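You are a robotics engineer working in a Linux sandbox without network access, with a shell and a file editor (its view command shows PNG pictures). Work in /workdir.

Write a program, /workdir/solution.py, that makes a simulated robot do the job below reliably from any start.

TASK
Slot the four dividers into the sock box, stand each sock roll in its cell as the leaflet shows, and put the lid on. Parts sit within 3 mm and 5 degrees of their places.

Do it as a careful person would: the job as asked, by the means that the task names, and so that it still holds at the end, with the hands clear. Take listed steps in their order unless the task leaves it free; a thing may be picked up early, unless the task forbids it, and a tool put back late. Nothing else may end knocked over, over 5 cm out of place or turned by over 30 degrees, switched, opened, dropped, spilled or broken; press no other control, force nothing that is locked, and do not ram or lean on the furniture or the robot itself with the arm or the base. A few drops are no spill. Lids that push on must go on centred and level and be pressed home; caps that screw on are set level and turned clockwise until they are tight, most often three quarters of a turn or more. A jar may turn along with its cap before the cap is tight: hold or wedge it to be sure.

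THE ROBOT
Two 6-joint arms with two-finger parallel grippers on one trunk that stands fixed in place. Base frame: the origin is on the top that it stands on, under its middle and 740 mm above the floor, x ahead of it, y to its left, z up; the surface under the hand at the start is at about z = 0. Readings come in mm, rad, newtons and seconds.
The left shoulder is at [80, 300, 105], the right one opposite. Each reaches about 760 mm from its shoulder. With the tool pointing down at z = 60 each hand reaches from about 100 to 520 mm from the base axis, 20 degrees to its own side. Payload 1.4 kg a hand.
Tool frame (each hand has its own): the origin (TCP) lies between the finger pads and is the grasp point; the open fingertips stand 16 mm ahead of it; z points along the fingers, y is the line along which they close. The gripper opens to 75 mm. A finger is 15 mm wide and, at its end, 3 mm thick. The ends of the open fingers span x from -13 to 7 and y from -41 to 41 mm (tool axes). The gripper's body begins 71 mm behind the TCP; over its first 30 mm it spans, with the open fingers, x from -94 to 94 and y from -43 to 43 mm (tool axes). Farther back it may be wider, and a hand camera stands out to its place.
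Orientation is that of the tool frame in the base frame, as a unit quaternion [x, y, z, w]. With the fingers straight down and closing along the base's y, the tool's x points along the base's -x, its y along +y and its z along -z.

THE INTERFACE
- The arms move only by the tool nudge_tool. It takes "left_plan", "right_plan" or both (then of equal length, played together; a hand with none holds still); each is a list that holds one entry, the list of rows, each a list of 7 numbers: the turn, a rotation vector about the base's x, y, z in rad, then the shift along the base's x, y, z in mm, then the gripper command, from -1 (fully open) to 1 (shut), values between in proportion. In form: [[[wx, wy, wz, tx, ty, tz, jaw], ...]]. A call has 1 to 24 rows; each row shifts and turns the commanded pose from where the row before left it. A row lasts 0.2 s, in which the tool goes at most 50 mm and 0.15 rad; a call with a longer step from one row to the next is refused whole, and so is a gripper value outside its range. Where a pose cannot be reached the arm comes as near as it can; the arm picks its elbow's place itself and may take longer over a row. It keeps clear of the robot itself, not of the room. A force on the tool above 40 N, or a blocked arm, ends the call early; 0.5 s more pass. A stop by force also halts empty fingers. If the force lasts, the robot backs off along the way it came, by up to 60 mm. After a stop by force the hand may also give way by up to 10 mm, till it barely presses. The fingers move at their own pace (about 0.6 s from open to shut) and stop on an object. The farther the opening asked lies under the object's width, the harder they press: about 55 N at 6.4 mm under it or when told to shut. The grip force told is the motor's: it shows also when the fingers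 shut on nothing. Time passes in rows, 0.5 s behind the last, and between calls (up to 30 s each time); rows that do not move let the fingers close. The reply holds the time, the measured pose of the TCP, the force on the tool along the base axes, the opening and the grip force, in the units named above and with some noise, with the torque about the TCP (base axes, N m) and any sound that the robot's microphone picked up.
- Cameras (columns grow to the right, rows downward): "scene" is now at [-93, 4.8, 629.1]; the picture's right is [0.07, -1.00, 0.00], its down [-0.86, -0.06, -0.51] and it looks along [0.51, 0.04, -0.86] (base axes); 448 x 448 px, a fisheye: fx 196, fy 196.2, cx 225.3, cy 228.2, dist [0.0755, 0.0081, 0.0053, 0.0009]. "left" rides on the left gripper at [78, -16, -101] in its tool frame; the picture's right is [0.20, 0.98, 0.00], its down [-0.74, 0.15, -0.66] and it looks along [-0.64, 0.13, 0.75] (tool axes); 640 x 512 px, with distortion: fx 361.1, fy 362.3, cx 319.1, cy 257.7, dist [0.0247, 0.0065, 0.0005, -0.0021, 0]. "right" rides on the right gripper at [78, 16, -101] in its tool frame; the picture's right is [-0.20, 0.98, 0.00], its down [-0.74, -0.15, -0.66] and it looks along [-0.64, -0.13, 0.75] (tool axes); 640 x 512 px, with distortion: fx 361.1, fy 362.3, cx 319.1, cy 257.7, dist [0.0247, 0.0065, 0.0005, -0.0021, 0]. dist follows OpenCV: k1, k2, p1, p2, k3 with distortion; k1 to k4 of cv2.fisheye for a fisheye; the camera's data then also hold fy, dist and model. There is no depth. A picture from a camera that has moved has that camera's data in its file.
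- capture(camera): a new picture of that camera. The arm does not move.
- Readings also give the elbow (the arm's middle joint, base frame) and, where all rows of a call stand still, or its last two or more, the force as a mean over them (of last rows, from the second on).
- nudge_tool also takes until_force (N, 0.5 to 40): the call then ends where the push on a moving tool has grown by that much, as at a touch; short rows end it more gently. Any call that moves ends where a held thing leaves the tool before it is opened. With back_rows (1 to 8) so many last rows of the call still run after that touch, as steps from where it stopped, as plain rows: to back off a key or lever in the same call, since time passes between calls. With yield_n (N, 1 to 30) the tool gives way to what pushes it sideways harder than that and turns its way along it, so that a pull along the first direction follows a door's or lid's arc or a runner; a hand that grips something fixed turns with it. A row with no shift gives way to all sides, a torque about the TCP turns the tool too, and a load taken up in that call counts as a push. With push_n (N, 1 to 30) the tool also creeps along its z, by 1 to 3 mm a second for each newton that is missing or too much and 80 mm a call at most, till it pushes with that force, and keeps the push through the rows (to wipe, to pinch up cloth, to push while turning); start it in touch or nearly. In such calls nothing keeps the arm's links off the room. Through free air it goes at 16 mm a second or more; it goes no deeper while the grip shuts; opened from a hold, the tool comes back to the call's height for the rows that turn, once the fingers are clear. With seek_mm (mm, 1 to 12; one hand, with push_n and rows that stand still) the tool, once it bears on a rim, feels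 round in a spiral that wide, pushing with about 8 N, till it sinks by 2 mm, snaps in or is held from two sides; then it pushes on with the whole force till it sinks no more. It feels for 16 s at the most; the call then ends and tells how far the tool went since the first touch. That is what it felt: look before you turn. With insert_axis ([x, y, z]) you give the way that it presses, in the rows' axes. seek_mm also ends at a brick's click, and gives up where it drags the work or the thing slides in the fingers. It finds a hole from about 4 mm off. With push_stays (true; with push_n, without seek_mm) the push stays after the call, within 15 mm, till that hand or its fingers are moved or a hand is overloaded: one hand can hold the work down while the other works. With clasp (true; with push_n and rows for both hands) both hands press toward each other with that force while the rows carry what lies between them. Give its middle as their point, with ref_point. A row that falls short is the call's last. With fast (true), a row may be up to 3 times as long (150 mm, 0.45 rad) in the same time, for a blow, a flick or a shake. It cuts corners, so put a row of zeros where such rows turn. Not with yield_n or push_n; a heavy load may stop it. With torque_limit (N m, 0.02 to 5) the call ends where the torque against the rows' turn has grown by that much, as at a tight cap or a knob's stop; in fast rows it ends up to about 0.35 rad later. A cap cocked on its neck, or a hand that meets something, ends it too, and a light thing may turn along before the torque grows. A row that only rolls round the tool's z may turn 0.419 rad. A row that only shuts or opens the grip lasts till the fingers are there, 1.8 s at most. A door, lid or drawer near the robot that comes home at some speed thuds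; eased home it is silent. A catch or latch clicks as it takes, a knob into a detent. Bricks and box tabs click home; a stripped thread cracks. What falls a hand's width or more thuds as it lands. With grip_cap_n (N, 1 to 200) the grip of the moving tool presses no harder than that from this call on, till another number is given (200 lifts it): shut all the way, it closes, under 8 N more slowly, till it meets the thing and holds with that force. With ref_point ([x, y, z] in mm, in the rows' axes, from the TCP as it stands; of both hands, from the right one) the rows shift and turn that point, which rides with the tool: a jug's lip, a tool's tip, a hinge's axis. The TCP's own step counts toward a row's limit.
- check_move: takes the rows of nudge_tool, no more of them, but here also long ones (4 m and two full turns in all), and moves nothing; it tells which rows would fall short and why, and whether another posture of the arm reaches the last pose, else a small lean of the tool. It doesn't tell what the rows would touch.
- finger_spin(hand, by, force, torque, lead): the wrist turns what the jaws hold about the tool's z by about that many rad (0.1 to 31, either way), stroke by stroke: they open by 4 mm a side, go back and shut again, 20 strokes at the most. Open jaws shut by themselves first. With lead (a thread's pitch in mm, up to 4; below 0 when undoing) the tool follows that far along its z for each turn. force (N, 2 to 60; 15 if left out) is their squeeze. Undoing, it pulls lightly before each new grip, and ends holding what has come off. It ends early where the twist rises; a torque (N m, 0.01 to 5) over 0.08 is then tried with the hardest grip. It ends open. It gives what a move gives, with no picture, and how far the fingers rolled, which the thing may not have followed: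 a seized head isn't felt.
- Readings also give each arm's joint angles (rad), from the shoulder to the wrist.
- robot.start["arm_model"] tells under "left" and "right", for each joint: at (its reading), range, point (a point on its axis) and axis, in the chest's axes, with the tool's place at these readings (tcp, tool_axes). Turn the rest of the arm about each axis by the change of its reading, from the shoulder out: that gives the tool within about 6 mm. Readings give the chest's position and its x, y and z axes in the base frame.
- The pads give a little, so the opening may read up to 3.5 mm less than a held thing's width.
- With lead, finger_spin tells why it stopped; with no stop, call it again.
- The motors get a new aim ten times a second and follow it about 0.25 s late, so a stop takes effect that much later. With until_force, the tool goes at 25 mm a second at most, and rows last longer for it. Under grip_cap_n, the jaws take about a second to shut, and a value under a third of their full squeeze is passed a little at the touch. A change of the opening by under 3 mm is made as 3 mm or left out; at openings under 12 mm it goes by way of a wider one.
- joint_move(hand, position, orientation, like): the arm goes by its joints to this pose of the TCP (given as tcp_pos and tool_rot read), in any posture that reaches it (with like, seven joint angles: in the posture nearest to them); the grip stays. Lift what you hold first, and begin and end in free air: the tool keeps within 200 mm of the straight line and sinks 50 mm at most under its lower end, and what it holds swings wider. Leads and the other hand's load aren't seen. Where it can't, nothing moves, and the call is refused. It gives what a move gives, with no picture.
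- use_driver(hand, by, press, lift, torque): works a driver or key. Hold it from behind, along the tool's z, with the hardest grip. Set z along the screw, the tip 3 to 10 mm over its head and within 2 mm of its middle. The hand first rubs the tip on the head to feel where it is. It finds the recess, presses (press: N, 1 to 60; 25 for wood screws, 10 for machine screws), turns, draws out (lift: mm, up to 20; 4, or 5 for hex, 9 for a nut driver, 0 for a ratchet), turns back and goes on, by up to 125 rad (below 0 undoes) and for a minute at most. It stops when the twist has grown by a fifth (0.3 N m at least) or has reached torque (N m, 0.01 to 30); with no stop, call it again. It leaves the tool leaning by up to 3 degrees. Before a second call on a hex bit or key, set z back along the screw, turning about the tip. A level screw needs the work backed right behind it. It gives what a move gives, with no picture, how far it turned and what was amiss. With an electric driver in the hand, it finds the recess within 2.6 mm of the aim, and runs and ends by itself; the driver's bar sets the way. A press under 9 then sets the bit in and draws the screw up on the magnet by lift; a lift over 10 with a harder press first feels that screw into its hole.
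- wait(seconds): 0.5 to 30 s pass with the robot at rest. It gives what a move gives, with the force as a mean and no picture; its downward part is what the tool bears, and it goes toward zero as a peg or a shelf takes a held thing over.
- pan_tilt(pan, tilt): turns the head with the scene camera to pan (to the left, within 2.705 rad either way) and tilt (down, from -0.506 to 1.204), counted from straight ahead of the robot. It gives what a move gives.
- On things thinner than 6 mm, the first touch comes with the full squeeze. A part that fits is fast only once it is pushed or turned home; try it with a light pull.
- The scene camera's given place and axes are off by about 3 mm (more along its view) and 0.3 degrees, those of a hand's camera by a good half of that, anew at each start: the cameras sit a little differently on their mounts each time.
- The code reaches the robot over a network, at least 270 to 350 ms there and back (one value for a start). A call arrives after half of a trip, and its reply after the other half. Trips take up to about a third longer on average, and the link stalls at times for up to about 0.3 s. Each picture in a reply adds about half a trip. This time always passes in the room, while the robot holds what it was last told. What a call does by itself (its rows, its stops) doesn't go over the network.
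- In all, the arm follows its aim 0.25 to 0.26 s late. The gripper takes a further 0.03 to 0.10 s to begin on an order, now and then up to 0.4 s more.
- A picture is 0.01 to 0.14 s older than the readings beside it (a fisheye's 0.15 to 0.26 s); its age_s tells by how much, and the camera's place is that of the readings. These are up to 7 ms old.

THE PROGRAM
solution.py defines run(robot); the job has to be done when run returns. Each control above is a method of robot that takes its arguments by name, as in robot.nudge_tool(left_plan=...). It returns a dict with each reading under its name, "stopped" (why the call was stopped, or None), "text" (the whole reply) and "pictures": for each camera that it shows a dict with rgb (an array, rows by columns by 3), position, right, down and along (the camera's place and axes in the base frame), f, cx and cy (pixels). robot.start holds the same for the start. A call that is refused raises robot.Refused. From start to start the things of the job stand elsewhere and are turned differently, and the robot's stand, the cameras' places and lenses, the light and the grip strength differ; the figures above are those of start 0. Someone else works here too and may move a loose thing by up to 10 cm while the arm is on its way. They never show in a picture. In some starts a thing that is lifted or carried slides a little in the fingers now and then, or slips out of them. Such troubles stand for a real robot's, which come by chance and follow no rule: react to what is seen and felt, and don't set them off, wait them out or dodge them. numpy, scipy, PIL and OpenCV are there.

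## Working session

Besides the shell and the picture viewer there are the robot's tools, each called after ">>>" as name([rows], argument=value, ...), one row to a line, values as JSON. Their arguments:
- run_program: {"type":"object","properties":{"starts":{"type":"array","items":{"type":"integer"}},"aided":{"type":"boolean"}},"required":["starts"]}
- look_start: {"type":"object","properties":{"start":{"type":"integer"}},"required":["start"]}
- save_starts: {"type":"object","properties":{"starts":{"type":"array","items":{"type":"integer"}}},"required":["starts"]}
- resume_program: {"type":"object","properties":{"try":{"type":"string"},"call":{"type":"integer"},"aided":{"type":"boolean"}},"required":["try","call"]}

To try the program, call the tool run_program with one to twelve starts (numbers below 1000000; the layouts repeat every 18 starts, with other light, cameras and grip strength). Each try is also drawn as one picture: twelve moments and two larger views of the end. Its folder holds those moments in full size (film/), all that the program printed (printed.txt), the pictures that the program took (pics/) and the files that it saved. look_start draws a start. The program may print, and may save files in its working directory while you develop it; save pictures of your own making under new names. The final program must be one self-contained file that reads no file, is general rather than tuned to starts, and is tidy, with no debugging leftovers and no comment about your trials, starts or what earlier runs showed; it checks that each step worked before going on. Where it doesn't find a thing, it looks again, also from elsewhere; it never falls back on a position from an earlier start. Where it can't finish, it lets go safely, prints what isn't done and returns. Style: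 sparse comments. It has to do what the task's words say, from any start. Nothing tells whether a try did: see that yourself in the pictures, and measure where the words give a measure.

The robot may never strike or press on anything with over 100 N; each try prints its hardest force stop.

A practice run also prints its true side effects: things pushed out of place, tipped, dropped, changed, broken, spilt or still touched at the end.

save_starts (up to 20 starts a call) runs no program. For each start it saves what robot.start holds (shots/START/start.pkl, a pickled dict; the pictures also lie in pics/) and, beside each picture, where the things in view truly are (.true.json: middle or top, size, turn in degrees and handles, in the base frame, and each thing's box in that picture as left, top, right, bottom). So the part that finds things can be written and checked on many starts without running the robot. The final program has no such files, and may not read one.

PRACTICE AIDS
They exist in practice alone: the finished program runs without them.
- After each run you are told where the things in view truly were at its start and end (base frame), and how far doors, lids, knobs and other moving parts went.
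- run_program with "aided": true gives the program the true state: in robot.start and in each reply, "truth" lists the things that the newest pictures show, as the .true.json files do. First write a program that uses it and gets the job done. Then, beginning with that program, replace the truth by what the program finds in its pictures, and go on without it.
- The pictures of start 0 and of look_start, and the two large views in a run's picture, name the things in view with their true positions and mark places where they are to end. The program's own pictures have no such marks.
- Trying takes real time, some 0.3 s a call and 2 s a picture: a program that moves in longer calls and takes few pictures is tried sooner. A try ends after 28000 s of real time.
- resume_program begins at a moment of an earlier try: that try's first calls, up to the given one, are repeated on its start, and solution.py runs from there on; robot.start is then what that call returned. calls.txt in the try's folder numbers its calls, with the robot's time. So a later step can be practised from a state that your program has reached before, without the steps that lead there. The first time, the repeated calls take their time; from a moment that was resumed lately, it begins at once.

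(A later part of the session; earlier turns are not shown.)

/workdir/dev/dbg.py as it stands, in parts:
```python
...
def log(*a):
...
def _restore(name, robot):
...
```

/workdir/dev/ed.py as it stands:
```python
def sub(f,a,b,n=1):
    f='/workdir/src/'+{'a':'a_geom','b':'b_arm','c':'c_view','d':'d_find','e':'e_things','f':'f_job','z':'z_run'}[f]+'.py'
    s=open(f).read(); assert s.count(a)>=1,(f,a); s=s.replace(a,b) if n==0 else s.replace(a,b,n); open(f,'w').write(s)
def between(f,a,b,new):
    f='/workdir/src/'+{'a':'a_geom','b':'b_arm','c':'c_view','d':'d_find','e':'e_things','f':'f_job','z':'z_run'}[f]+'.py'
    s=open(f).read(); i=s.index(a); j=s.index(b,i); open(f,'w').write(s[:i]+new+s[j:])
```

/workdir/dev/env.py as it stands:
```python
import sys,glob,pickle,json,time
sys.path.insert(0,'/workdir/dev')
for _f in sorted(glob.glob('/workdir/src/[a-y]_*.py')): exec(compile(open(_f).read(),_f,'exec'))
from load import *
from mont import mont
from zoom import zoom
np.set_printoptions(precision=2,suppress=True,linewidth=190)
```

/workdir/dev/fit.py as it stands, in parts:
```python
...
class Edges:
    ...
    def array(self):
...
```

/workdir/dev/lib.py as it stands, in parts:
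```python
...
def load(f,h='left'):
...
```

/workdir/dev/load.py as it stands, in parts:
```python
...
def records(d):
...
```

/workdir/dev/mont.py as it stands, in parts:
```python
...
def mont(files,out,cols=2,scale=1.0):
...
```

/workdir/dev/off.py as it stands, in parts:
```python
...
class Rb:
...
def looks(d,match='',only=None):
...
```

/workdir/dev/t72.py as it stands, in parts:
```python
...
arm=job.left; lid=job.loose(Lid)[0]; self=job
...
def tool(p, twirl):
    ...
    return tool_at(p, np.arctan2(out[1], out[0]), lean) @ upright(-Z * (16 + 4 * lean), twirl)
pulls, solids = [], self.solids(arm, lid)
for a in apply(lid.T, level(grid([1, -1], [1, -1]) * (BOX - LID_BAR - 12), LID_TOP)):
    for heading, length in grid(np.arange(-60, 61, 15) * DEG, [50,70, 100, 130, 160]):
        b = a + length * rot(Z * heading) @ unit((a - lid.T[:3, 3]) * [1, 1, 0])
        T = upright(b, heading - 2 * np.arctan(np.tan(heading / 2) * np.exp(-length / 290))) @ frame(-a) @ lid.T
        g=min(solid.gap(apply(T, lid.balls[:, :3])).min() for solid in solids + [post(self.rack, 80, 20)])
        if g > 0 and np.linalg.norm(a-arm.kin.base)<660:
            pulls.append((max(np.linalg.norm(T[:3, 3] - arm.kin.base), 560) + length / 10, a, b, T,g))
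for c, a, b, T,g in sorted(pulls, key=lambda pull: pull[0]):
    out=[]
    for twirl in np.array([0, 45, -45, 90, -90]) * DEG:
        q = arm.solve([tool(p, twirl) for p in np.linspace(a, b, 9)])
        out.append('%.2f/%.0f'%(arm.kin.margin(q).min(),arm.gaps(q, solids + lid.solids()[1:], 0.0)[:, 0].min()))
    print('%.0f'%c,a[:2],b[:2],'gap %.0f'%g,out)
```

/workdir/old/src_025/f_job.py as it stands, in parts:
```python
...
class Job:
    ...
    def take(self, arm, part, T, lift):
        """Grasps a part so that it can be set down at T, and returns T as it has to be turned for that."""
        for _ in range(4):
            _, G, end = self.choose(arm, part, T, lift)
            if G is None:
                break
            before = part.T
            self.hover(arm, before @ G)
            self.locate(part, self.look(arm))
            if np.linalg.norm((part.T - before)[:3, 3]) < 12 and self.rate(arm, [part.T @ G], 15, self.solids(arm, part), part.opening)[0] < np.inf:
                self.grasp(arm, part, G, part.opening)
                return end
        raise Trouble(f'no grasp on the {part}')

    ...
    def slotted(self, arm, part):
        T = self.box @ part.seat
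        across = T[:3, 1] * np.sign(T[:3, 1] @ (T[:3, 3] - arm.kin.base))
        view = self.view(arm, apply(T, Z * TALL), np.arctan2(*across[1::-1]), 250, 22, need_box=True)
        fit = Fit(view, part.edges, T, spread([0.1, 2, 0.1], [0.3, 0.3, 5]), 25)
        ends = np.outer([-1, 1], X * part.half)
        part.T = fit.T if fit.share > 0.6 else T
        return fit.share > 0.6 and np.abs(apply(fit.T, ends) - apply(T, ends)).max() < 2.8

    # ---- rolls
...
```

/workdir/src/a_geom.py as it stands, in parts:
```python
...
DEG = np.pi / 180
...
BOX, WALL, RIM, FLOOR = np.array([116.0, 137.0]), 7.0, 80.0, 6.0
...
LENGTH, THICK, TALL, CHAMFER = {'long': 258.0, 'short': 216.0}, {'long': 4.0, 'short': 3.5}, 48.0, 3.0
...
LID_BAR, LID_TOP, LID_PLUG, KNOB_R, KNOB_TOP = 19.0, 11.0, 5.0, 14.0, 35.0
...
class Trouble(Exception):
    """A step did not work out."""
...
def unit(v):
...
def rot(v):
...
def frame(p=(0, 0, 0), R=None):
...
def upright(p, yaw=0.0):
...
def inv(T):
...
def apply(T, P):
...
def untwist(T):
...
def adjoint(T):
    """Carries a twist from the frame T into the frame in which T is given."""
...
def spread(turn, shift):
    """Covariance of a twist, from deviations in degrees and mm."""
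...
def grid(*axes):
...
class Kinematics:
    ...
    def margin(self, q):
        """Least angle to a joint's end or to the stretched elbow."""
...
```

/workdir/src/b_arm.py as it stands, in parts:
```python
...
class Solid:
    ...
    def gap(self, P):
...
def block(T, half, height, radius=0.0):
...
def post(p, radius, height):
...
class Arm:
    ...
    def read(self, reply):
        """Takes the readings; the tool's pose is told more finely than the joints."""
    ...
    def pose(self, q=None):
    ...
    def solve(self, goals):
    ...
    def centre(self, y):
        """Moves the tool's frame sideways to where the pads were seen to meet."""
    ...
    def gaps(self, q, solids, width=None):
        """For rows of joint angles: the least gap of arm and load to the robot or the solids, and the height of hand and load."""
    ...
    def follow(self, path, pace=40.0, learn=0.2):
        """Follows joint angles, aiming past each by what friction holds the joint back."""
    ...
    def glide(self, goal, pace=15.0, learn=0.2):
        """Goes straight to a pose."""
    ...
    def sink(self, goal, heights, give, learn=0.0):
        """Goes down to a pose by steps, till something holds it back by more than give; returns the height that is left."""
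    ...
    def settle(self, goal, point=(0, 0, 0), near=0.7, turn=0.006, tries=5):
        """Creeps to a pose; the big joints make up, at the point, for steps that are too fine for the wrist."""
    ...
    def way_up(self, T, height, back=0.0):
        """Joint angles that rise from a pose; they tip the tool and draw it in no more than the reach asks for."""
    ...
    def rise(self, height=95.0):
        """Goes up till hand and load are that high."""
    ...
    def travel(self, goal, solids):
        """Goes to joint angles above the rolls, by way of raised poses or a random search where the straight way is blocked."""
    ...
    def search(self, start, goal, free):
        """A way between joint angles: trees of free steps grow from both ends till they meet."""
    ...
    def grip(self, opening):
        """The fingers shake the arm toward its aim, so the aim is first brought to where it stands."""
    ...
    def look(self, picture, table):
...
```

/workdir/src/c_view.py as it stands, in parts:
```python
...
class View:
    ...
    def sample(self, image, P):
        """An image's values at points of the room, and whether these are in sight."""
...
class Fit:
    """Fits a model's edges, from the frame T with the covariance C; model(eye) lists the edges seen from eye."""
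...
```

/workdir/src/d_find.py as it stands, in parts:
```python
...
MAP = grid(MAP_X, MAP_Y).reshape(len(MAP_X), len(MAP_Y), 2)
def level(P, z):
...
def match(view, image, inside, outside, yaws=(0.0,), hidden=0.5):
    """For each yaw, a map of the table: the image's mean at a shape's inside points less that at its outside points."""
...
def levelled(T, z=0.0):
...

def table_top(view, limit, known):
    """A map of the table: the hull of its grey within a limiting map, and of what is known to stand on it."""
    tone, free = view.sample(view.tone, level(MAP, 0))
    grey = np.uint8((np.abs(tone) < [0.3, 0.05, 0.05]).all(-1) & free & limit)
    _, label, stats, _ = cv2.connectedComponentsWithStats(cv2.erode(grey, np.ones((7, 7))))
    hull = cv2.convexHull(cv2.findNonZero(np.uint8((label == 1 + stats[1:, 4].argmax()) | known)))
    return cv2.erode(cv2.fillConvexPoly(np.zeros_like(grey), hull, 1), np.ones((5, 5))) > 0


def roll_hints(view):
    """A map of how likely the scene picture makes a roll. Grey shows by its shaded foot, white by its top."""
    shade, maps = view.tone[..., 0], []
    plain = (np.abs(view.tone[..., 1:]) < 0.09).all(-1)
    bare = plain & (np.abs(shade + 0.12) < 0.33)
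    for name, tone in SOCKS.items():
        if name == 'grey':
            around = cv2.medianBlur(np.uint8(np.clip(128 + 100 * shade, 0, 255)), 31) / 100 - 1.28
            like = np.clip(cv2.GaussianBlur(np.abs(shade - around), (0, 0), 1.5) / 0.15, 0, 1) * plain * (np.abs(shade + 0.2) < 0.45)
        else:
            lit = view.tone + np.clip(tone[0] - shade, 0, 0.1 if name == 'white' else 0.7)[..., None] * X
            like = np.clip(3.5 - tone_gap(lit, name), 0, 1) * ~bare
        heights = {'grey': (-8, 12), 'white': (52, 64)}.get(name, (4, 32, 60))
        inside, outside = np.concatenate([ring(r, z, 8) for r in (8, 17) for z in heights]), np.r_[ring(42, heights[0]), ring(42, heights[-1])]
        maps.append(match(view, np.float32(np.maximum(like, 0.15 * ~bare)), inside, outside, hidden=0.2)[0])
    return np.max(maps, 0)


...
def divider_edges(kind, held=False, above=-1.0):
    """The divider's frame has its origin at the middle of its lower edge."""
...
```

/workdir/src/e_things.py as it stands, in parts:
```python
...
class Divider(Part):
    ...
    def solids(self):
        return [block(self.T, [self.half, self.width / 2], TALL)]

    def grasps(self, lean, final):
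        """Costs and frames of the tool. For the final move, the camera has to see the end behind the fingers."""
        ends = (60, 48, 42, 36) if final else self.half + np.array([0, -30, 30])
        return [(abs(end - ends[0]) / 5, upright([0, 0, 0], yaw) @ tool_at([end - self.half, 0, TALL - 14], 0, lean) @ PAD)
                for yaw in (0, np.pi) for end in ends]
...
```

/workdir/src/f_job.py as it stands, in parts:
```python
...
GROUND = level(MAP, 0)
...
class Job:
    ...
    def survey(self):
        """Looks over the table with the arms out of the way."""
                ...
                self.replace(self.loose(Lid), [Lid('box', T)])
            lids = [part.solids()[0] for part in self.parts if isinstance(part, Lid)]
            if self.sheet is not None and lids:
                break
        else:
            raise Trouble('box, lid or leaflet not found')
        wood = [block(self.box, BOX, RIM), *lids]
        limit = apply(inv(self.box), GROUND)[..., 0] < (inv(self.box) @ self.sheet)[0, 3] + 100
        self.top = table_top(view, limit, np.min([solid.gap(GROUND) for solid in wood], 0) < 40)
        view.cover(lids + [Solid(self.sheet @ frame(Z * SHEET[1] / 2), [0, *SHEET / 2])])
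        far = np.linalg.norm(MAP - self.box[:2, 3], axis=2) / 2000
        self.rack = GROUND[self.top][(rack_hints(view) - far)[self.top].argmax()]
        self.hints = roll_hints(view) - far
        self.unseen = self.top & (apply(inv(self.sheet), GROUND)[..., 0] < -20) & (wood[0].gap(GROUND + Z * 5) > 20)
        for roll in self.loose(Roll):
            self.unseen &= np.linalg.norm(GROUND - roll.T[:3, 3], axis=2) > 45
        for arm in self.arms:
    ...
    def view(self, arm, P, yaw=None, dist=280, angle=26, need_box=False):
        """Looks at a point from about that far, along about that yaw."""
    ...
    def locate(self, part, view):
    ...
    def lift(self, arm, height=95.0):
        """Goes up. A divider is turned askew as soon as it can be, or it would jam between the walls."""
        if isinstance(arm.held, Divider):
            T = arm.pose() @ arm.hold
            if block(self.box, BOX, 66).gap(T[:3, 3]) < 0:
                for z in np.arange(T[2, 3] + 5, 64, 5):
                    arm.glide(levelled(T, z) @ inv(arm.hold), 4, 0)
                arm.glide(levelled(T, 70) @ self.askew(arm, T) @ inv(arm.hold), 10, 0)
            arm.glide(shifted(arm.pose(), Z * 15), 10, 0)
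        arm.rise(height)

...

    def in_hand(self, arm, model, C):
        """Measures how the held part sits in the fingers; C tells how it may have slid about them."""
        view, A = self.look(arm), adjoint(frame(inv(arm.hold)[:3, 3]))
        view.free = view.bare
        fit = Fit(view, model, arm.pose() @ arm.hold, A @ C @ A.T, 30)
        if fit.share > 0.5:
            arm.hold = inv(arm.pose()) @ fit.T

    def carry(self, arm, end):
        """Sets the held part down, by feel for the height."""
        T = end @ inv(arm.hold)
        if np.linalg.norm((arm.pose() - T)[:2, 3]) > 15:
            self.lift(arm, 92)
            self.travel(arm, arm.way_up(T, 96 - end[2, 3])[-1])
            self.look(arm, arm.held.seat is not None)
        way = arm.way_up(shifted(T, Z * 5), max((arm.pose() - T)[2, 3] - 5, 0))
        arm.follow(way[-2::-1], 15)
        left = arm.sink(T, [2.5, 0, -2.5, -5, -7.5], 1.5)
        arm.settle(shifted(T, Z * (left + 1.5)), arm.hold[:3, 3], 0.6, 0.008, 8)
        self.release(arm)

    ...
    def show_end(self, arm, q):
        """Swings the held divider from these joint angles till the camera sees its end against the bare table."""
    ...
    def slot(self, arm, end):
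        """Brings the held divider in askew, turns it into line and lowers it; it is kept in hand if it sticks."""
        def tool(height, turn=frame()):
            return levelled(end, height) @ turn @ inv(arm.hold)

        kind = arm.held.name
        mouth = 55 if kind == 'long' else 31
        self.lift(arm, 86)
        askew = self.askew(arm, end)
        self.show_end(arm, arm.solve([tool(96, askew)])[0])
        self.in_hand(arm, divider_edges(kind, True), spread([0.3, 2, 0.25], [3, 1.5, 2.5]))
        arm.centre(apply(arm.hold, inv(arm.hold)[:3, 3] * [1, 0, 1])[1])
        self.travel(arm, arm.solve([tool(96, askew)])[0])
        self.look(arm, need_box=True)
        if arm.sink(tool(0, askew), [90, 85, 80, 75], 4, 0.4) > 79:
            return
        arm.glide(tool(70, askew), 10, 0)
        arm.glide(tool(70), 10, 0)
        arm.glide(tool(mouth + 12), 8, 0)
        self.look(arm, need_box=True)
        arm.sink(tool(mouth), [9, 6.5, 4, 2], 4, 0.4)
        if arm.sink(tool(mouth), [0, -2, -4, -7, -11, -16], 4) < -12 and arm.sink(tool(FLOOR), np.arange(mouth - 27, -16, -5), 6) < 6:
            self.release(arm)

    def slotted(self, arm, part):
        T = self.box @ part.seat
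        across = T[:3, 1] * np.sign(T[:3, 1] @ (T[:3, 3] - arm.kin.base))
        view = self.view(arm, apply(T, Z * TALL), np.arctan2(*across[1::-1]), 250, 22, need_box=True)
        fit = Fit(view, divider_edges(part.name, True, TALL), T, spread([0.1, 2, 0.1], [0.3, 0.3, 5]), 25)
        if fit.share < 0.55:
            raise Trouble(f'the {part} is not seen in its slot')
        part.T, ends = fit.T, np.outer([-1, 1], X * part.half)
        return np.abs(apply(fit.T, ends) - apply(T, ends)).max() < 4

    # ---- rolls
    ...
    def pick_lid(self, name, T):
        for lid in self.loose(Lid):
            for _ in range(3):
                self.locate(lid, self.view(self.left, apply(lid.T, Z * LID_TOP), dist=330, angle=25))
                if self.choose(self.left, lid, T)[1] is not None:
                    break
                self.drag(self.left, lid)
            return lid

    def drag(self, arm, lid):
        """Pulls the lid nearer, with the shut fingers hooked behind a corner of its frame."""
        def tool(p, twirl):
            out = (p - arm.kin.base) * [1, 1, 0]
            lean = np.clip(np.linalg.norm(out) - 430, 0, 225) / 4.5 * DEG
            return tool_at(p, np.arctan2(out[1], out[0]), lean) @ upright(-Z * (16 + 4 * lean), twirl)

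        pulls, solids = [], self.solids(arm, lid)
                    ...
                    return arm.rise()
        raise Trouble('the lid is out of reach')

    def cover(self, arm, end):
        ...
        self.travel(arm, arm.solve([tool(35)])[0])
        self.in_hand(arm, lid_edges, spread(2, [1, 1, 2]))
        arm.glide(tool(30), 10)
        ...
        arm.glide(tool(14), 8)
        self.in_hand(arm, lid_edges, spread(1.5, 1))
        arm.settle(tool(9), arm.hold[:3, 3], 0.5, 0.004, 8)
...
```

View /tmp/m.jpg

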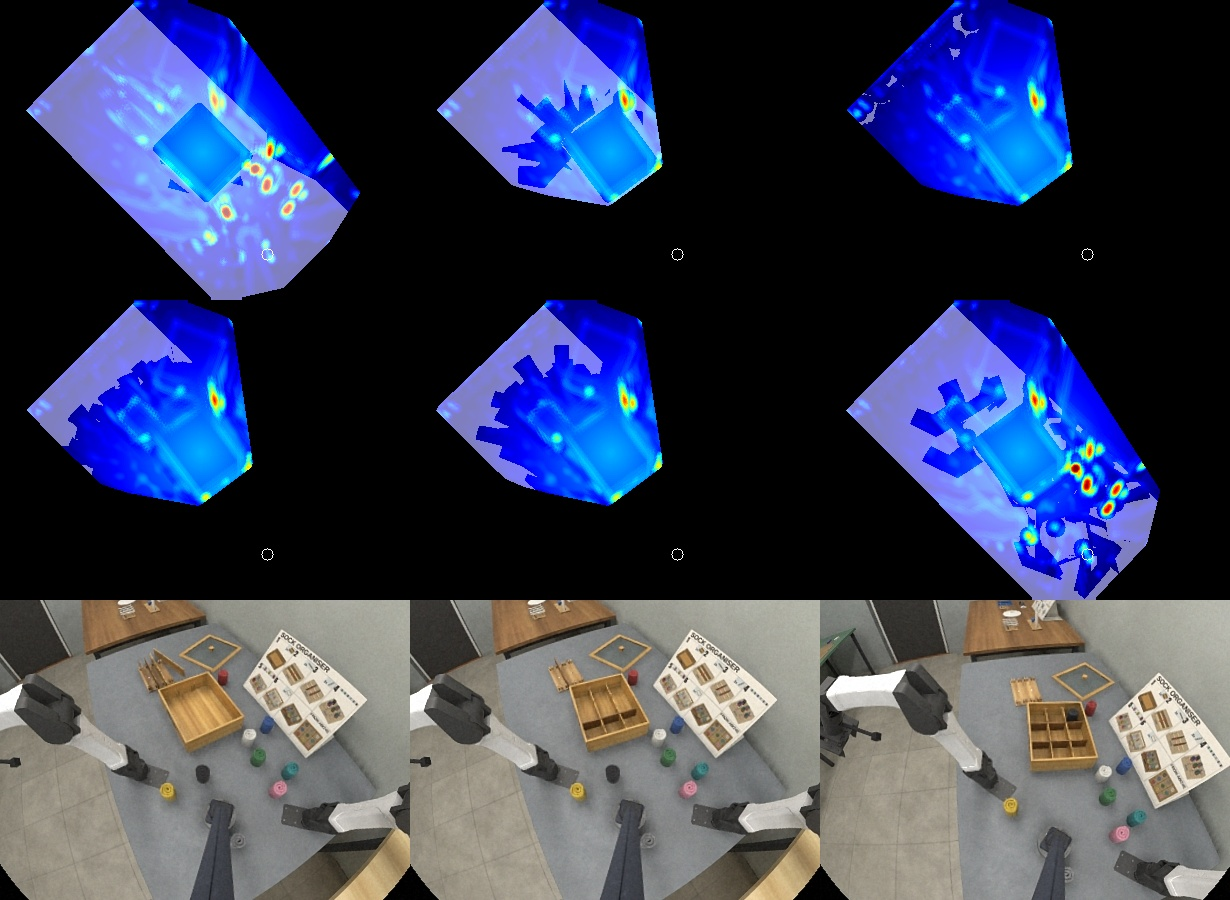

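```bash
cd /workdir && cat > /tmp/e.py <<'E'
exec(open('/workdir/dev/ed.py').read())
between('d','def table_top','def roll_hints','''def table_top(view, limit, known):
    """A map of the table within a limiting map: the hull of the places known to be on it, and of the grey patches that they touch."""
    tone, free = view.sample(view.tone, level(MAP, 0))
    grey = np.uint8((np.abs(tone) < [0.3, 0.05, 0.05]).all(-1) & free & limit)
    label = cv2.connectedComponents(cv2.erode(grey, np.ones((7, 7))))[1]
    hull = cv2.convexHull(cv2.findNonZero(np.uint8(np.isin(label, label[known & (label > 0)]) | known)))
    return cv2.erode(cv2.fillConvexPoly(np.zeros_like(grey), hull, 1), np.ones((5, 5))) > 0


''')
sub('f',"self.top = table_top(view, limit, np.min([solid.gap(GROUND) for solid in wood], 0) < 40)","self.top = table_top(view, limit, np.min([solid.gap(GROUND) for solid in [*wood, post([0, 0], 70, 1)]], 0) < 40)")
between('f','        pulls, solids = [], self.solids(arm, lid)','        raise Trouble(\'the lid is out of reach\')','''        pulls, solids = [], self.solids(arm, lid)
        for corner in apply(lid.T, level(grid([1, -1], [1, -1]) * (BOX - LID_BAR - 3), LID_TOP)):
            ahead = unit((corner - lid.T[:3, 3]) * [1, 1, 0])
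            for heading, length in grid(np.arange(-60, 61, 10) * DEG, np.arange(30, 151, 20)):
                b = corner + length * rot(Z * heading) @ ahead
                T = upright(b, heading - 2 * np.arctan(np.tan(heading / 2) * np.exp(-length / 290))) @ frame(-corner) @ lid.T
                if min(solid.gap(apply(T, lid.balls[:, :3])).min() for solid in solids + [post(self.rack, 65, 20)]) > 15:
                    pulls.append((max(np.linalg.norm(T[:3, 3] - arm.kin.base), 600) + length / 10, corner - 14 * ahead, b, T))
        for _, a, b, T in sorted(pulls, key=lambda pull: pull[0]):
            for twirl in np.array([0, 45, -45, 90, -90]) * DEG:
                q = arm.solve([tool(p, twirl) for p in np.linspace(a, b, 9)])
                if arm.kin.margin(q).min() > 0.06 and arm.gaps(q, solids + lid.solids()[1:], 0.0)[:, 0].min() > 10:
                    way = arm.way_up(tool(a + Z * 12, twirl), 70)
                    self.travel(arm, way[-1])
                    arm.grip(0.0)
                    arm.follow(way[-2::-1], 15)
                    arm.settle(arm.pose(way[0]), near=1.5, turn=0.012)
                    depth = arm.sink(tool(a, twirl), np.arange(10, -18, -2), 3) - 4
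                    for p in np.linspace(a, b, 17)[1:]:
                        arm.glide(tool(p + Z * depth, twirl), 4, 0)
                    lid.T = T
                    return arm.rise()
''')
E
python3 /tmp/e.py; cat > dev/t74.py <<'E'
exec(open('/workdir/dev/off.py').read())
# table maps on all survey pictures
def old_top(view, limit, known):
    tone, free = view.sample(view.tone, level(MAP, 0))
    grey = np.uint8((np.abs(tone) < [0.3, 0.05, 0.05]).all(-1) & free & limit)
    _, label, stats, _ = cv2.connectedComponentsWithStats(cv2.erode(grey, np.ones((7, 7))))
    hull = cv2.convexHull(cv2.findNonZero(np.uint8((label == 1 + stats[1:, 4].argmax()) | known)))
    return cv2.erode(cv2.fillConvexPoly(np.zeros_like(grey), hull, 1), np.ones((5, 5))) > 0
new_top=table_top; got={}
def table_top(view,limit,known):
    got['old']=old_top(view,limit,known); got['new']=new_top(view,limit,known); got['view']=view; return got['new']
ims=[]
for d in sorted(glob.glob('runs/02[6-9]_*')+glob.glob('runs/03[0-4]_*')):
    cp=sorted(glob.glob(d+'/cp_*.pkl'))
    if not cp or not os.path.exists(d+'/rec.pkl'): continue
    R=[(n,r) for n,name,kw,r in records(d) if name=='capture' and 'scene' in r['pictures']]
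    for n,r in (R if d.endswith('034_start70') else R[:1])[:7]:
        job,S=_restore(cp[0],Rb(r['pictures']['scene'])); job.robot.pan_tilt=lambda **k:None; job.park=lambda a:None; job.setbacks=0
        for a in job.arms: a.q=np.r_[-125*DEG,a.raised[4][1:]]
        job.box_lost=True
        try: job.survey()
        except Exception as e: print(d,n,e); continue
        o,w=got['old'],got['new']
        if (o!=w).sum()>1500:
            v=got['view']; im=(v.sample(v.rgb,GROUND)[0]).astype(np.uint8)[...,::-1].copy()
            for m,c in ((o,(0,0,255)),(w,(0,255,0))): cv2.drawContours(im,cv2.findContours(np.uint8(m),0,1)[0],-1,c,1)
            ims.append(im[::-1,::-1].copy()); print(d,n,o.sum(),w.sum())
print(len(ims)); mont(ims[:16],'/tmp/m.jpg',4)
E
timeout 560 python3 dev/t74.py
```

```text
runs/030_start41 6 60093 62191
runs/030_start51 6 59399 62097
runs/030_start53 6 54704 56363
runs/030_start56 6 53131 56631
runs/033_start12 6 59315 62590
runs/033_start2 6 53331 56934
runs/034_start66 6 60442 63829
runs/034_start70 70 39321 55557
runs/034_start70 245 39199 55377
runs/034_start70 470 39270 55453
runs/034_start70 556 38903 55379
runs/034_start70 641 39114 55504
runs/034_start70 724 39338 55968
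runs/034_start71 6 56337 58174
runs/034_start74 6 53283 56893
runs/034_start77 6 60749 62900
16
```

View /tmp/m.jpg

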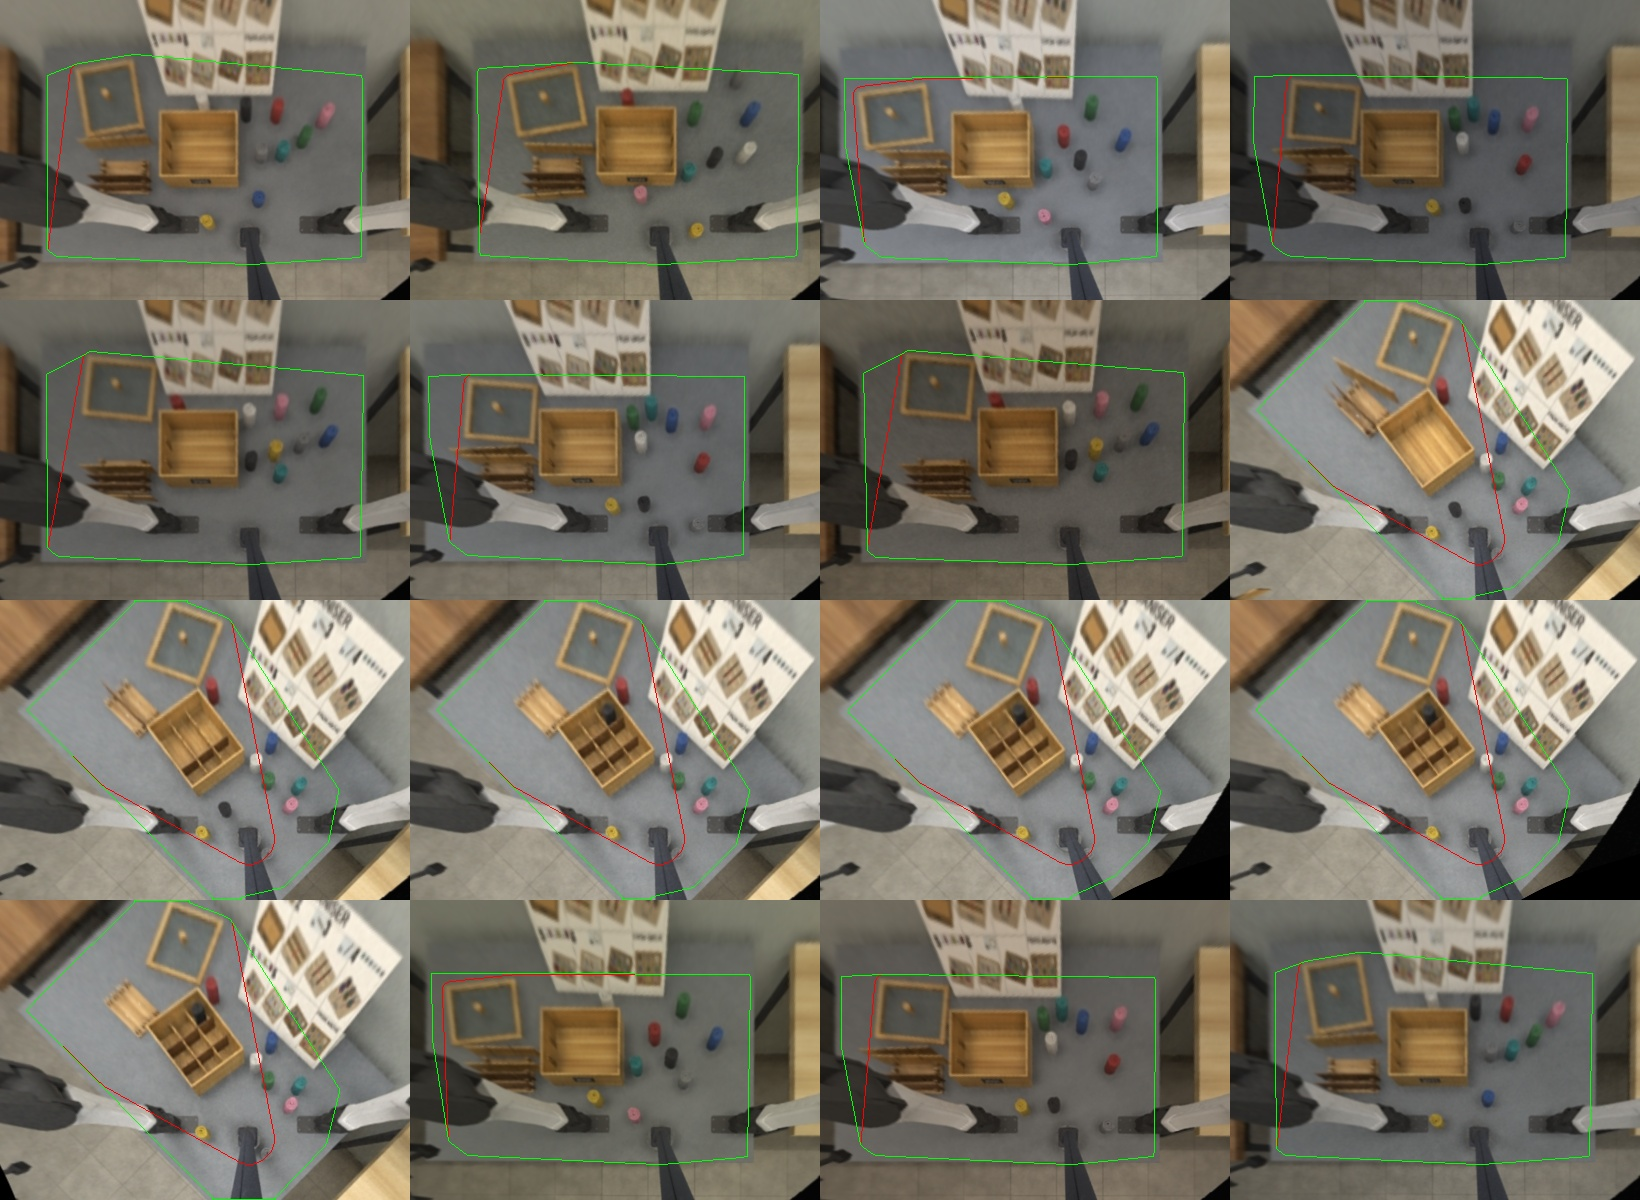

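```bash
cd /workdir && sed -n 7,92p runs/034_start70/log.txt | cut -c1-190 | head -60; ls -d runs/*/ | awk -F'[/_]' '{print $2}' | uniq -c | tr '\n' ' '; du -sh runs
```

```text
CHECKPOINT call 15 step 0 cpu 4
 17 left  find_dividers:1316             box ok hits  68 share 0.94 strain  1.6 moved [-1.7 -0.8  0.1] tcp [388.  340.7 185.3] w 74.9 rolls 3
 19 left  find_dividers:1316             box -- hits   8 share 1.00 strain  0.6 moved [ 0.3  0.3 -0. ] tcp [468.1 319.  178.8] w 74.9 rolls 3
 21 left  find_dividers:1316             box ok hits  75 share 1.00 strain  1.7 moved [ 0.1 -0.2  1.7] tcp [488.4 252.3 172.4] w 74.9 rolls 3
     choose left long divider [518.3 447.    4. ] cost 35 [-71.8   0.   38.6] (yaw 44 lean 10) (yaw 45 lean 10) t 0.2
     choose left long divider [599.1 429.2   0. ] cost 46 [-72.9   0.   37.7] (yaw 61 lean 25) (yaw 45 lean 25) t 0.2
     choose left long divider [518.3 447.    4. ] cost 35 [-71.8   0.   38.6] (yaw 44 lean 10) (yaw 45 lean 10) t 0.2
 23 left  take:1213                      box -- hits   0 share 0.00 strain  0.0 moved [-0.1  0.  -0.6] tcp [449.4 379.9 101.7] w 49.9 rolls 3
     fit take:1213: hits 188 share 0.94 strain 4.2 d [-0.3  0.4  0.8  4.4 -0.1  4.7] sd [0.2 0.3 0.  0.6 0.2 0.8]
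     glide 26 take:1215/grasp:1222 z 77.3 left [-0.2  0.1  0.1  0.1 -0.9  2. ] F [-8.7 -2.6 -2.2]
     settle take:1215/grasp:1223 calls 2 from [-0.2  0.1  0.1  0.1 -0.9  2. ] to [-0.2  0.1 -0.1 -1.   0.6  0.3] F [-5.5 -1.7 -1.2]
     settle take:1215/grasp:1225 calls 0 from [ 0.1 -0.   0.1 -0.2 -0.5 -0.5] to [ 0.1 -0.   0.1 -0.2 -0.5 -0.5] F [2.3 0.2 2. ]
     glide 32 slot:1345/lift:1253 z 62.2 left [ 0.   0.   0.   0.6  0.1 -0.6] F [-2.1 -0.1 -3.3]
 35 left  slot:1348                      box ok hits 148 share 0.83 strain  0.5 moved [ 0.4 -0.1 -0.7] tcp [210.   29.  130.7] w 3.2 rolls 3
     fit slot:1348: hits 50 share 0.96 strain 2.1 d [-0.1 -0.2 -0.   1.6 -2.  -0.1] sd [0.2 0.5 0.2 0.5 0.3 2. ]
 37 left  slot:1351                      box ok hits 162 share 0.97 strain  1.1 moved [-0.4 -1.   0.1] tcp [311.2 121.6 135.3] w 3.2 rolls 3
     glide 38 slot:1352 z 128.9 left [-0.2  0.1  0.1  0.4  1.  -0.1] F [ 3.9 -3.4  1.5]
     glide 39 slot:1352 z 123.9 left [-0.1  0.1  0.   0.  -0.1 -0.4] F [ 5.1 -4.1  1.5]
     glide 40 slot:1352 z 118.9 left [ 0.2  0.  -0.1  0.6 -0.6  0.2] F [ 1.1 -1.5  3.3]
     glide 41 slot:1352 z 113.9 left [-0.1 -0.2  0.  -0.5  0.4  0.4] F [ 4.  -2.5  1.4]
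     sink slot:1352 left 75.3 F [ 4.  -2.5  1.4]
     glide 42 slot:1354 z 108.9 left [ 0.   0.1  0.  -0.2  0.3  0. ] F [ 2.5 -0.4  2.2]
     glide 43 slot:1355 z 108.9 left [-1.   0.4 -1.2  0.7  3.  -0.3] F [-0.7  2.5 -0.8]
     glide 44 slot:1356 z 105.9 left [-0.9  0.2 -0.7  1.2  3.2 -1.4] F [-4.4  4.4 -4.5]
 45 left  slot:1357                      box ok hits 154 share 0.87 strain  3.7 moved [ 0.8  0.5 -0.1] tcp [326.8 107.8 104.8] w 3.2 rolls 3
     glide 46 slot:1358 z 102.9 left [-1.   0.4 -0.8  1.1  4.2 -1.1] F [-3.3  3.6 -2.6]
     glide 47 slot:1358 z 100.4 left [-1.2  0.4 -0.4  2.2  4.1 -0.2] F [-4.   4.4 -3.8]
     glide 48 slot:1358 z 97.9 left [-1.2  0.4 -0.5  1.3  4.8 -0.2] F [-1.7  2.7 -0.4]
     glide 49 slot:1358 z 95.9 left [-1.   0.4 -0.4  1.   5.2 -0.1] F [ 3.9 -0.9  2.3]
     sink slot:1358 left 2.2 F [ 3.9 -0.9  2.3]
     glide 50 slot:1359 z 93.9 left [-1.3  0.6 -0.3  1.4  4.6 -0.5] F [ 6.5 -3.6  3.6]
     glide 51 slot:1359 z 91.9 left [-1.2  0.4 -0.1  1.7  4.3 -1.4] F [ 4.9 -5.2  3.4]
     glide 52 slot:1359 z 89.9 left [-1.3  0.6 -0.2  1.3  4.7  0.7] F [-0.2  1.8 -0.1]
     glide 53 slot:1359 z 86.9 left [-1.4  0.5 -0.1  1.8  4.3  1.9] F [-0.1  0.8  8.6]
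     glide 54 slot:1359 z 83.8 left [-1.8  0.5 -0.2  1.7  4.6  4.6] F [ 3.4 -0.9 17.2]
     sink slot:1359 left -5.2 F [ 3.4 -0.9 17.2]
     glide 55 slot:1345/lift:1251 z 94.4 left [-0.2 -0.1 -0.1 -0.5  0.4 -1.5] F [-5.3  3.9 -7.1]
     glide 56 slot:1345/lift:1251 z 99.4 left [ 0.1  0.  -0.1 -0.1 -0.2 -1.8] F [-2.2  2.3 -7.6]
     glide 57 slot:1345/lift:1252 z 108.9 left [ 0.1 -1.4  0.6 -4.3 -0.1 -1.4] F [ 4.1 -3.1  0.7]
     glide 58 slot:1345/lift:1253 z 121.9 left [ 0.4 -0.2 -0.6 -0.8 -2.3 -0.1] F [-1.2  1.2 -3.8]
 61 left  slot:1348                      box -- hits  30 share 0.16 strain  4.8 moved [-0.3  0.6  0.1] tcp [209.1  29.1 133.5] w 3.2 rolls 3
     fit slot:1348: hits 50 share 0.96 strain 3.4 d [ 0.1  3.5 -0.1 -1.9 -0.2 -4.2] sd [0.2 0.5 0.2 0.5 0.3 2. ]
 63 left  slot:1351                      box -- hits   9 share 0.05 strain  1.3 moved [-0.2  0.1  0. ] tcp [309.4 123.3 134.5] w 3.2 rolls 3
TROUBLE 63 Trouble('the box is not where it was') attempt:1531/assemble:1501/slot:1351/look:1092
     glide 65 recover:1517/lift:1253 z 149.3 left [ 0.5 -0.1 -0.2 -0.2 -1.  -0.4] F [-5.   3.3 -4.7]
 73 left  calibrate:1145                 box ok hits 251 share 0.89 strain  0.8 moved [ 5.1  2.2 -0.3] tcp [239.  231.6 186.4] w 3.2 rolls 3
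 75 left  calibrate:1145                 box ok hits 188 share 0.96 strain  0.2 moved [0.2 0.  0.1] tcp [316.4 167.8 175.5] w 3.2 rolls 3
 77 left  calibrate:1145                 box ok hits 182 share 0.95 strain  1.4 moved [-0.  -1.2 -0.1] tcp [331.9 237.2 171. ] w 3.2 rolls 3
     glide 78 slot:1345/lift:1253 z 186.0 left [-0.4 -0.1  0.  -0.1  0.7  0. ] F [-6.4 -0.2 -5.1]
 81 left  slot:1348                      box -- hits   0 share 0.00 strain  0.0 moved [-0.5  0.4  0.1] tcp [244.7 541.6 132.2] w 3.2 rolls 3
     fit slot:1348: hits 45 share 0.88 strain 5.6 d [ 0.1  4.4  0.1 -3.3  0.  -4. ] sd [0.2 0.7 0.2 0.7 0.3 2.5]
 83 left  slot:1351                      box ok hits 173 share 0.97 strain  0.3 moved [-0.2  0.3 -0.3] tcp [299.9 137.2 132.6] w 3.2 rolls 3
     glide 84 slot:1352 z 127.2 left [ 0.4 -0.1  0.3 -0.4 -0.7  0.2] F [ 3.7 -3.2  2.4]
     glide 85 slot:1352 z 122.2 left [-0.1 -0.3  0.   0.1  0.2 -0.6] F [ 3.3 -3.3  2. ]
     glide 86 slot:1352 z 117.2 left [-0.   0.   0.2 -0.4  0.4 -0.3] F [-1.2  2.3 -2.8]
     glide 87 slot:1352 z 112.2 left [ 0.2 -0.   0.2  0.4 -1.1 -0.5] F [-2.3  1.1  1.2]
     sink slot:1352 left 74.6 F [-2.3  1.1  1.2]
     glide 88 slot:1354 z 107.2 left [ 0.2 -0.   0.2  1.2 -0.4  0.3] F [-0.4 -0.2  1.8]
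     glide 89 slot:1355 z 107.2 left [ 0.4  0.1 -0.  -0.2 -1.4 -0.2] F [-4.1  4.4 -3.6]
     glide 90 slot:1356 z 104.2 left [ 0.2 -0.  -0.1 -0.2 -1.   0.1] F [ 2.5 -2.9  2.1]
      1 002       1 003       1 004       1 005       2 006       1 007       1 008       1 009       1 010       1 011       2 012       9 013       9 014       2 015       2 016       3 017       1 018       1 019       3 020       1 021       8 022       1 023       1 024      12 025       1 026       1 027       2 028       6 030       1 031       1 032       3 033       6 034 4.0G	runs
```

```bash
cd /workdir && cat > dev/t75.py <<'E'
exec(open('/workdir/dev/off.py').read())
import re
rows=[]
for d in sorted(glob.glob('runs/02[2-9]_*')+glob.glob('runs/03[0-4]_*')):
    if not os.path.exists(d+'/log.txt'): continue
    L=open(d+'/log.txt').read().split('\n')
    for i,l in enumerate(L):
        m=re.match(r'\s+sink slot:(\d+) left (7\d\.\d)',l)
        if m and all('glide' in x for x in L[i+1:i+4]):
            v=[np.array(re.search(r'left \[(.*?)\]',x).group(1).split(),float) for x in L[i+1:i+4]]
            rows.append((d,L[i+2].split()[1],v[1],v[2]))
A=np.array([np.r_[r[2],r[3]] for r in rows]); print(len(A)); print('sd',A.std(0)); print('p99',np.percentile(np.abs(A),98,axis=0))
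s=np.linalg.norm(A[:,[3,4]],axis=1)+np.linalg.norm(A[:,[9,10]],axis=1)
for k in np.argsort(-s)[:12]: print(rows[k])
E
python3 dev/t75.py
cat > dev/t76.py <<'E'
exec(open('/workdir/dev/off.py').read())
U=np.array([DEG]*3+[1]*3); out=[]
for d in sorted(glob.glob('runs/030_*')+glob.glob('runs/034_*')+glob.glob('runs/025_*')):
    k=0; last=None
    for n,tag,job,arm in looks(d,'slot:'):
        if 'slotted' in tag or not arm.held: continue
        line=int(tag.split(':')[1].split('/')[0])
        try: v=job.look(arm)
        except Exception as e: print(d,n,e); continue
        v.free=v.bare
        A=adjoint(frame(inv(arm.hold)[:3,3])); C=spread([0.3, 2, 0.25], [3, 1.5, 2.5])
        f=Fit(v,divider_edges(arm.held.name,True),arm.pose()@arm.hold,A@C@A.T,30)
        z=(arm.pose()@arm.hold)[2,3]
        out.append((d,n,line,arm.held.name,z,f.hits,f.share,getattr(f,'d',np.zeros(6))/U))
pickle.dump(out,open('/tmp/t76.pkl','wb'))
E
timeout 570 python3 dev/t76.py 2>&1 | tail -5
```

```text
128
sd [0.22 0.18 0.21 0.58 0.68 0.5  0.17 0.19 0.16 0.62 0.6  0.66]
p99 [0.5  0.5  0.5  1.55 1.54 1.35 0.35 0.6  0.3  1.45 1.45 1.7 ]
('runs/034_start70', '43', array([-1. ,  0.4, -1.2,  0.7,  3. , -0.3]), array([-0.9,  0.2, -0.7,  1.2,  3.2, -1.4]))
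('runs/022_start36', '205', array([ 0. , -0.5,  0.1, -2.4,  0.6, -0. ]), array([-0. , -0.7,  0.2, -2.7,  0.3, -0.2]))
('runs/022_start38', '161', array([-0.4, -0.6, -0.5, -1.9,  0.1,  0.7]), array([-0. , -0.6,  0.1, -2.5, -0.8, -0.1]))
('runs/022_start39', '146', array([-0.1, -0.6, -0.2, -1.1, -1.2,  0.6]), array([ 0.3, -0.9, -0. , -1.4, -1.5,  1.3]))
('runs/022_start37', '138', array([-0.2, -0.1, -0.2, -1.5,  0.4,  1.4]), array([ 0.2, -0.2,  0.2, -0.9, -1.7,  0.8]))
('runs/025_start48', '144', array([ 0.1, -0.4, -0. , -1.4, -0.7,  0.2]), array([ 0.3, -0.4,  0.1, -1.2, -1.4,  0.4]))
('runs/022_start40', '181', array([ 0.3, -0. ,  0.2, -1.4, -0.2, -0.2]), array([ 0.1,  0. ,  0.2, -1.3, -0.9, -0.2]))
('runs/025_start49', '183', array([ 0. , -0.3,  0.1, -1.3,  0.8,  0.1]), array([-0.1, -0.6,  0. , -1.1,  0.7, -0.1]))
('runs/030_start53', '184', array([-0. ,  0.4,  0.4,  0.1, -1.1, -0.7]), array([ 0.2, -0.1,  0.2, -1.1, -1. , -0.4]))
('runs/025_start57', '136', array([-0. , -0. , -0.5, -1.3,  0.4, -0.1]), array([ 0.3, -0.1,  0.1, -0.9, -0.6,  1.1]))
('runs/034_start70', '89', array([ 0.4,  0.1, -0. , -0.2, -1.4, -0.2]), array([ 0.2, -0. , -0.1, -0.2, -1. ,  0.1]))
('runs/030_start56', '91', array([ 0.4,  0.2,  0.1, -0.4, -2.1, -0.8]), array([-0.1, -0. , -0. ,  0.2, -0.2, -0.2]))
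```

```bash
cd /workdir && cat > dev/t77.py <<'E'
import pickle,numpy as np
np.set_printoptions(precision=1,suppress=True,linewidth=200)
out=pickle.load(open('/tmp/t76.pkl','rb'))
import collections
G=collections.defaultdict(list)
lines={}
for o in out: lines.setdefault(o[0],set()).add(o[2])
for o in out:
    k=sorted(lines[o[0]]).index(o[2]); G[k,o[3]].append(o)
for key in sorted(G):
    D=np.array([o[7] for o in G[key]]); sh=np.array([o[6] for o in G[key]])
    print(key,len(D),'share med %.2f p5 %.2f'%(np.median(sh),np.percentile(sh,5)),'mean',D.mean(0),'sd',D.std(0),'p95',np.percentile(np.abs(D),95,axis=0))
    if key[0]>0:
        for i in np.argsort(-np.abs(D[:,1]))[:5]: o=G[key][i]; print('    ',o[0],o[1],'hits',o[5],'share %.2f'%o[6],o[7])
E
python3 dev/t77.py
```

```text
(0, 'long') 51 share med 0.95 p5 0.79 mean [-0.   0.3  0.   0.2 -0.2 -1.1] sd [0.1 1.2 0.1 1.2 0.8 1.2] p95 [0.2 3.  0.2 2.6 1.8 3.4]
(0, 'short') 47 share med 0.93 p5 0.88 mean [-0.2  0.5 -0.  -1.  -0.3  0.3] sd [0.1 0.8 0.  1.3 0.3 0.8] p95 [0.3 1.5 0.1 3.5 0.8 1.9]
(1, 'long') 51 share med 0.86 p5 0.72 mean [ 0.   0.4  0.1  0.1  0.2 -1.2] sd [0.1 0.9 0.1 1.4 0.2 1.6] p95 [0.2 1.7 0.3 2.1 0.6 3.3]
     runs/034_start70 37 hits 51 share 0.98 [ 0.1  4.8 -0.  -2.4  0.1 -6.4]
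     runs/034_start74 36 hits 50 share 0.91 [ 0.   2.2  0.  -1.2  0.  -2. ]
     runs/034_start70 63 hits 44 share 0.83 [ 0.2  1.8  0.3 -1.8  0.7 -3.4]
     runs/030_start52 90 hits 46 share 0.84 [ 0.2  1.6  0.3 -1.8  0.5 -3.2]
     runs/030_start34 36 hits 49 share 0.86 [ 0.1  1.6  0.2 -1.1  0.6 -3.9]
(1, 'short') 47 share med 0.93 p5 0.81 mean [-0.   0.2 -0.  -0.4 -0.1 -0.1] sd [0.  0.7 0.  1.2 0.1 1. ] p95 [0.1 1.9 0.1 1.7 0.2 1.8]
     runs/025_start50 175 hits 29 share 0.78 [ 0.1  3.1 -0.  -7.9 -0.9 -6. ]
     runs/025_start50 135 hits 29 share 0.94 [-0.   2.9 -0.  -2.5 -0.2 -2.3]
     runs/025_start49 129 hits 27 share 0.87 [ 0.1  2.1 -0.1 -1.8 -0.2 -2.4]
     runs/034_start88 183 hits 29 share 0.97 [-0.2  1.4 -0.  -1.4 -0.3 -0.3]
     runs/030_start51 153 hits 23 share 0.74 [-0.   0.5 -0.1 -0.5 -0.2 -0.3]
(2, 'long') 50 share med 0.81 p5 0.69 mean [-0.   0.1 -0.   0.2  0.1 -0.6] sd [0.1 0.9 0.1 0.9 0.2 1.4] p95 [0.2 1.7 0.2 2.1 0.3 2.6]
     runs/034_start70 45 hits 41 share 0.80 [-0.3  3.5 -0.4 -1.9 -0.7 -2.3]
     runs/030_start34 129 hits 36 share 0.64 [ 0.2  2.2  0.2 -3.1  0.3 -3.4]
     runs/034_start88 47 hits 49 share 0.92 [-0.1 -1.7 -0.2  2.6  0.   1.4]
     runs/034_start74 44 hits 47 share 0.85 [ 0.1  1.7 -0.1 -0.7 -0.2 -1.2]
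     runs/030_start51 44 hits 42 share 0.79 [-0.  -1.7 -0.2  2.  -0.1  2.2]
(2, 'short') 46 share med 0.37 p5 0.26 mean [-0.  -0.1 -0.   0.  -0.   0.3] sd [0.1 0.9 0.  0.9 0.1 1.3] p95 [0.1 1.4 0.1 1.2 0.3 1.5]
     runs/025_start45 209 hits 14 share 0.45 [-0.2 -4.4 -0.   4.1  0.1  6.2]
     runs/025_start57 181 hits 16 share 0.52 [-0.2 -3.7 -0.1  3.2 -0.   5.7]
     runs/034_start77 161 hits 10 share 0.32 [-0.1  1.4 -0.1 -1.4 -0.3 -0.4]
     runs/025_start49 137 hits 9 share 0.31 [-0.1  1.3 -0.1 -0.7 -0.3 -0.3]
     runs/025_start50 143 hits 10 share 0.32 [-0.1  1.2 -0.1 -0.7 -0.3 -0.2]
```

```bash
cd /workdir && cat >> dev/t75.py <<'E'
m=np.array([max(np.abs(np.cross(r[2][:3]*DEG,p)+r[2][3:]).max() for p in ([60,0,34],[-190,0,34])) for r in rows])
print(np.sort(m)[-12:], np.median(m))
E
python3 dev/t75.py | tail -1
cat > /tmp/e.py <<'E'
exec(open('/workdir/dev/ed.py').read())
between('f','    def in_hand','    def carry','''    def in_hand(self, arm, model, C, need_box=False):
        """Measures how the held part sits in the fingers; C tells how it may have slid about them."""
        view, A = self.look(arm, need_box), adjoint(frame(inv(arm.hold)[:3, 3]))
        view.free = view.bare
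        fit = Fit(view, model, arm.pose() @ arm.hold, A @ C @ A.T, 30)
        return inv(arm.pose()) @ fit.T if fit.share > 0.5 else arm.hold

''')
between('f',"        kind = arm.held.name\n","        self.look(arm, need_box=True)\n        arm.sink(tool(mouth), [9",'''        part, slide = arm.held, spread([0.3, 2, 0.25], [3, 1.5, 2.5])
        mouth, edges = 55 if part.name == 'long' else 31, divider_edges(part.name, True)
        self.lift(arm, 86)
        askew = self.askew(arm, end)
        self.show_end(arm, arm.solve([tool(96, askew)])[0])
        arm.hold = self.in_hand(arm, edges, slide)
        arm.centre(apply(arm.hold, inv(arm.hold)[:3, 3] * [1, 0, 1])[1])
        self.travel(arm, arm.solve([tool(96, askew)])[0])
        hold = self.in_hand(arm, edges, slide, True)
        if np.linalg.norm(untwist(inv(arm.hold) @ hold)[:3]) > 2.4 * DEG:
            arm.hold = hold
            return
        if arm.sink(tool(0, askew), [90, 85, 80, 75], 4, 0.4) > 79:
            return
        arm.glide(tool(70, askew), 10, 0)
        arm.glide(tool(70), 10, 0)
        if part.astray(arm.pose() @ arm.hold, levelled(end, 70)) > 5:
            return
        arm.glide(tool(mouth + 12), 8, 0)
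''')
sub('f',"""        part.T, ends = fit.T, np.outer([-1, 1], X * part.half)
        return np.abs(apply(fit.T, ends) - apply(T, ends)).max() < 4
""","""        part.T = fit.T
        return part.astray(fit.T, T) < 4
""")
sub('f',"if block(self.box, BOX, 66).gap(T[:3, 3]) < 0:","if block(self.box, BOX, 76).gap(T[:3, 3]) < 0:")
sub('f',"        self.in_hand(arm, lid_edges, spread(2, [1, 1, 2]))","        arm.hold = self.in_hand(arm, lid_edges, spread(2, [1, 1, 2]))")
sub('f',"        self.in_hand(arm, lid_edges, spread(1.5, 1))","        arm.hold = self.in_hand(arm, lid_edges, spread(1.5, 1))")
sub('e','''        return [block(self.T, [self.half, self.width / 2], TALL)]
''','''        return [block(self.T, [self.half, self.width / 2], TALL)]

    def astray(self, T, goal):
        """How far off its ends are at T."""
        return np.abs(apply(T - goal, np.outer([-1, 1], X * self.half))).max()
''')
sub('f',"            for _ in range(3):\n                self.locate(lid","            for _ in range(4):\n                self.locate(lid")
E
python3 /tmp/e.py; grep -n "askew" src/f_job.py
```

```text
[1.89 1.9  2.06 2.09 2.16 2.16 2.26 2.43 2.67 2.7  2.98 7.57] 1.050294947014537
277:        """Goes up. A divider is turned askew as soon as it can be, or it would jam between the walls."""
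283:                arm.glide(levelled(T, 70) @ self.askew(arm, T) @ inv(arm.hold), 10, 0)
287:    def askew(self, arm, T):
369:        """Brings the held divider in askew, turns it into line and lowers it; it is kept in hand if it sticks."""
376:        askew = self.askew(arm, end)
377:        self.show_end(arm, arm.solve([tool(96, askew)])[0])
380:        self.travel(arm, arm.solve([tool(96, askew)])[0])
385:        if arm.sink(tool(0, askew), [90, 85, 80, 75], 4, 0.4) > 79:
387:        arm.glide(tool(70, askew), 10, 0)
```

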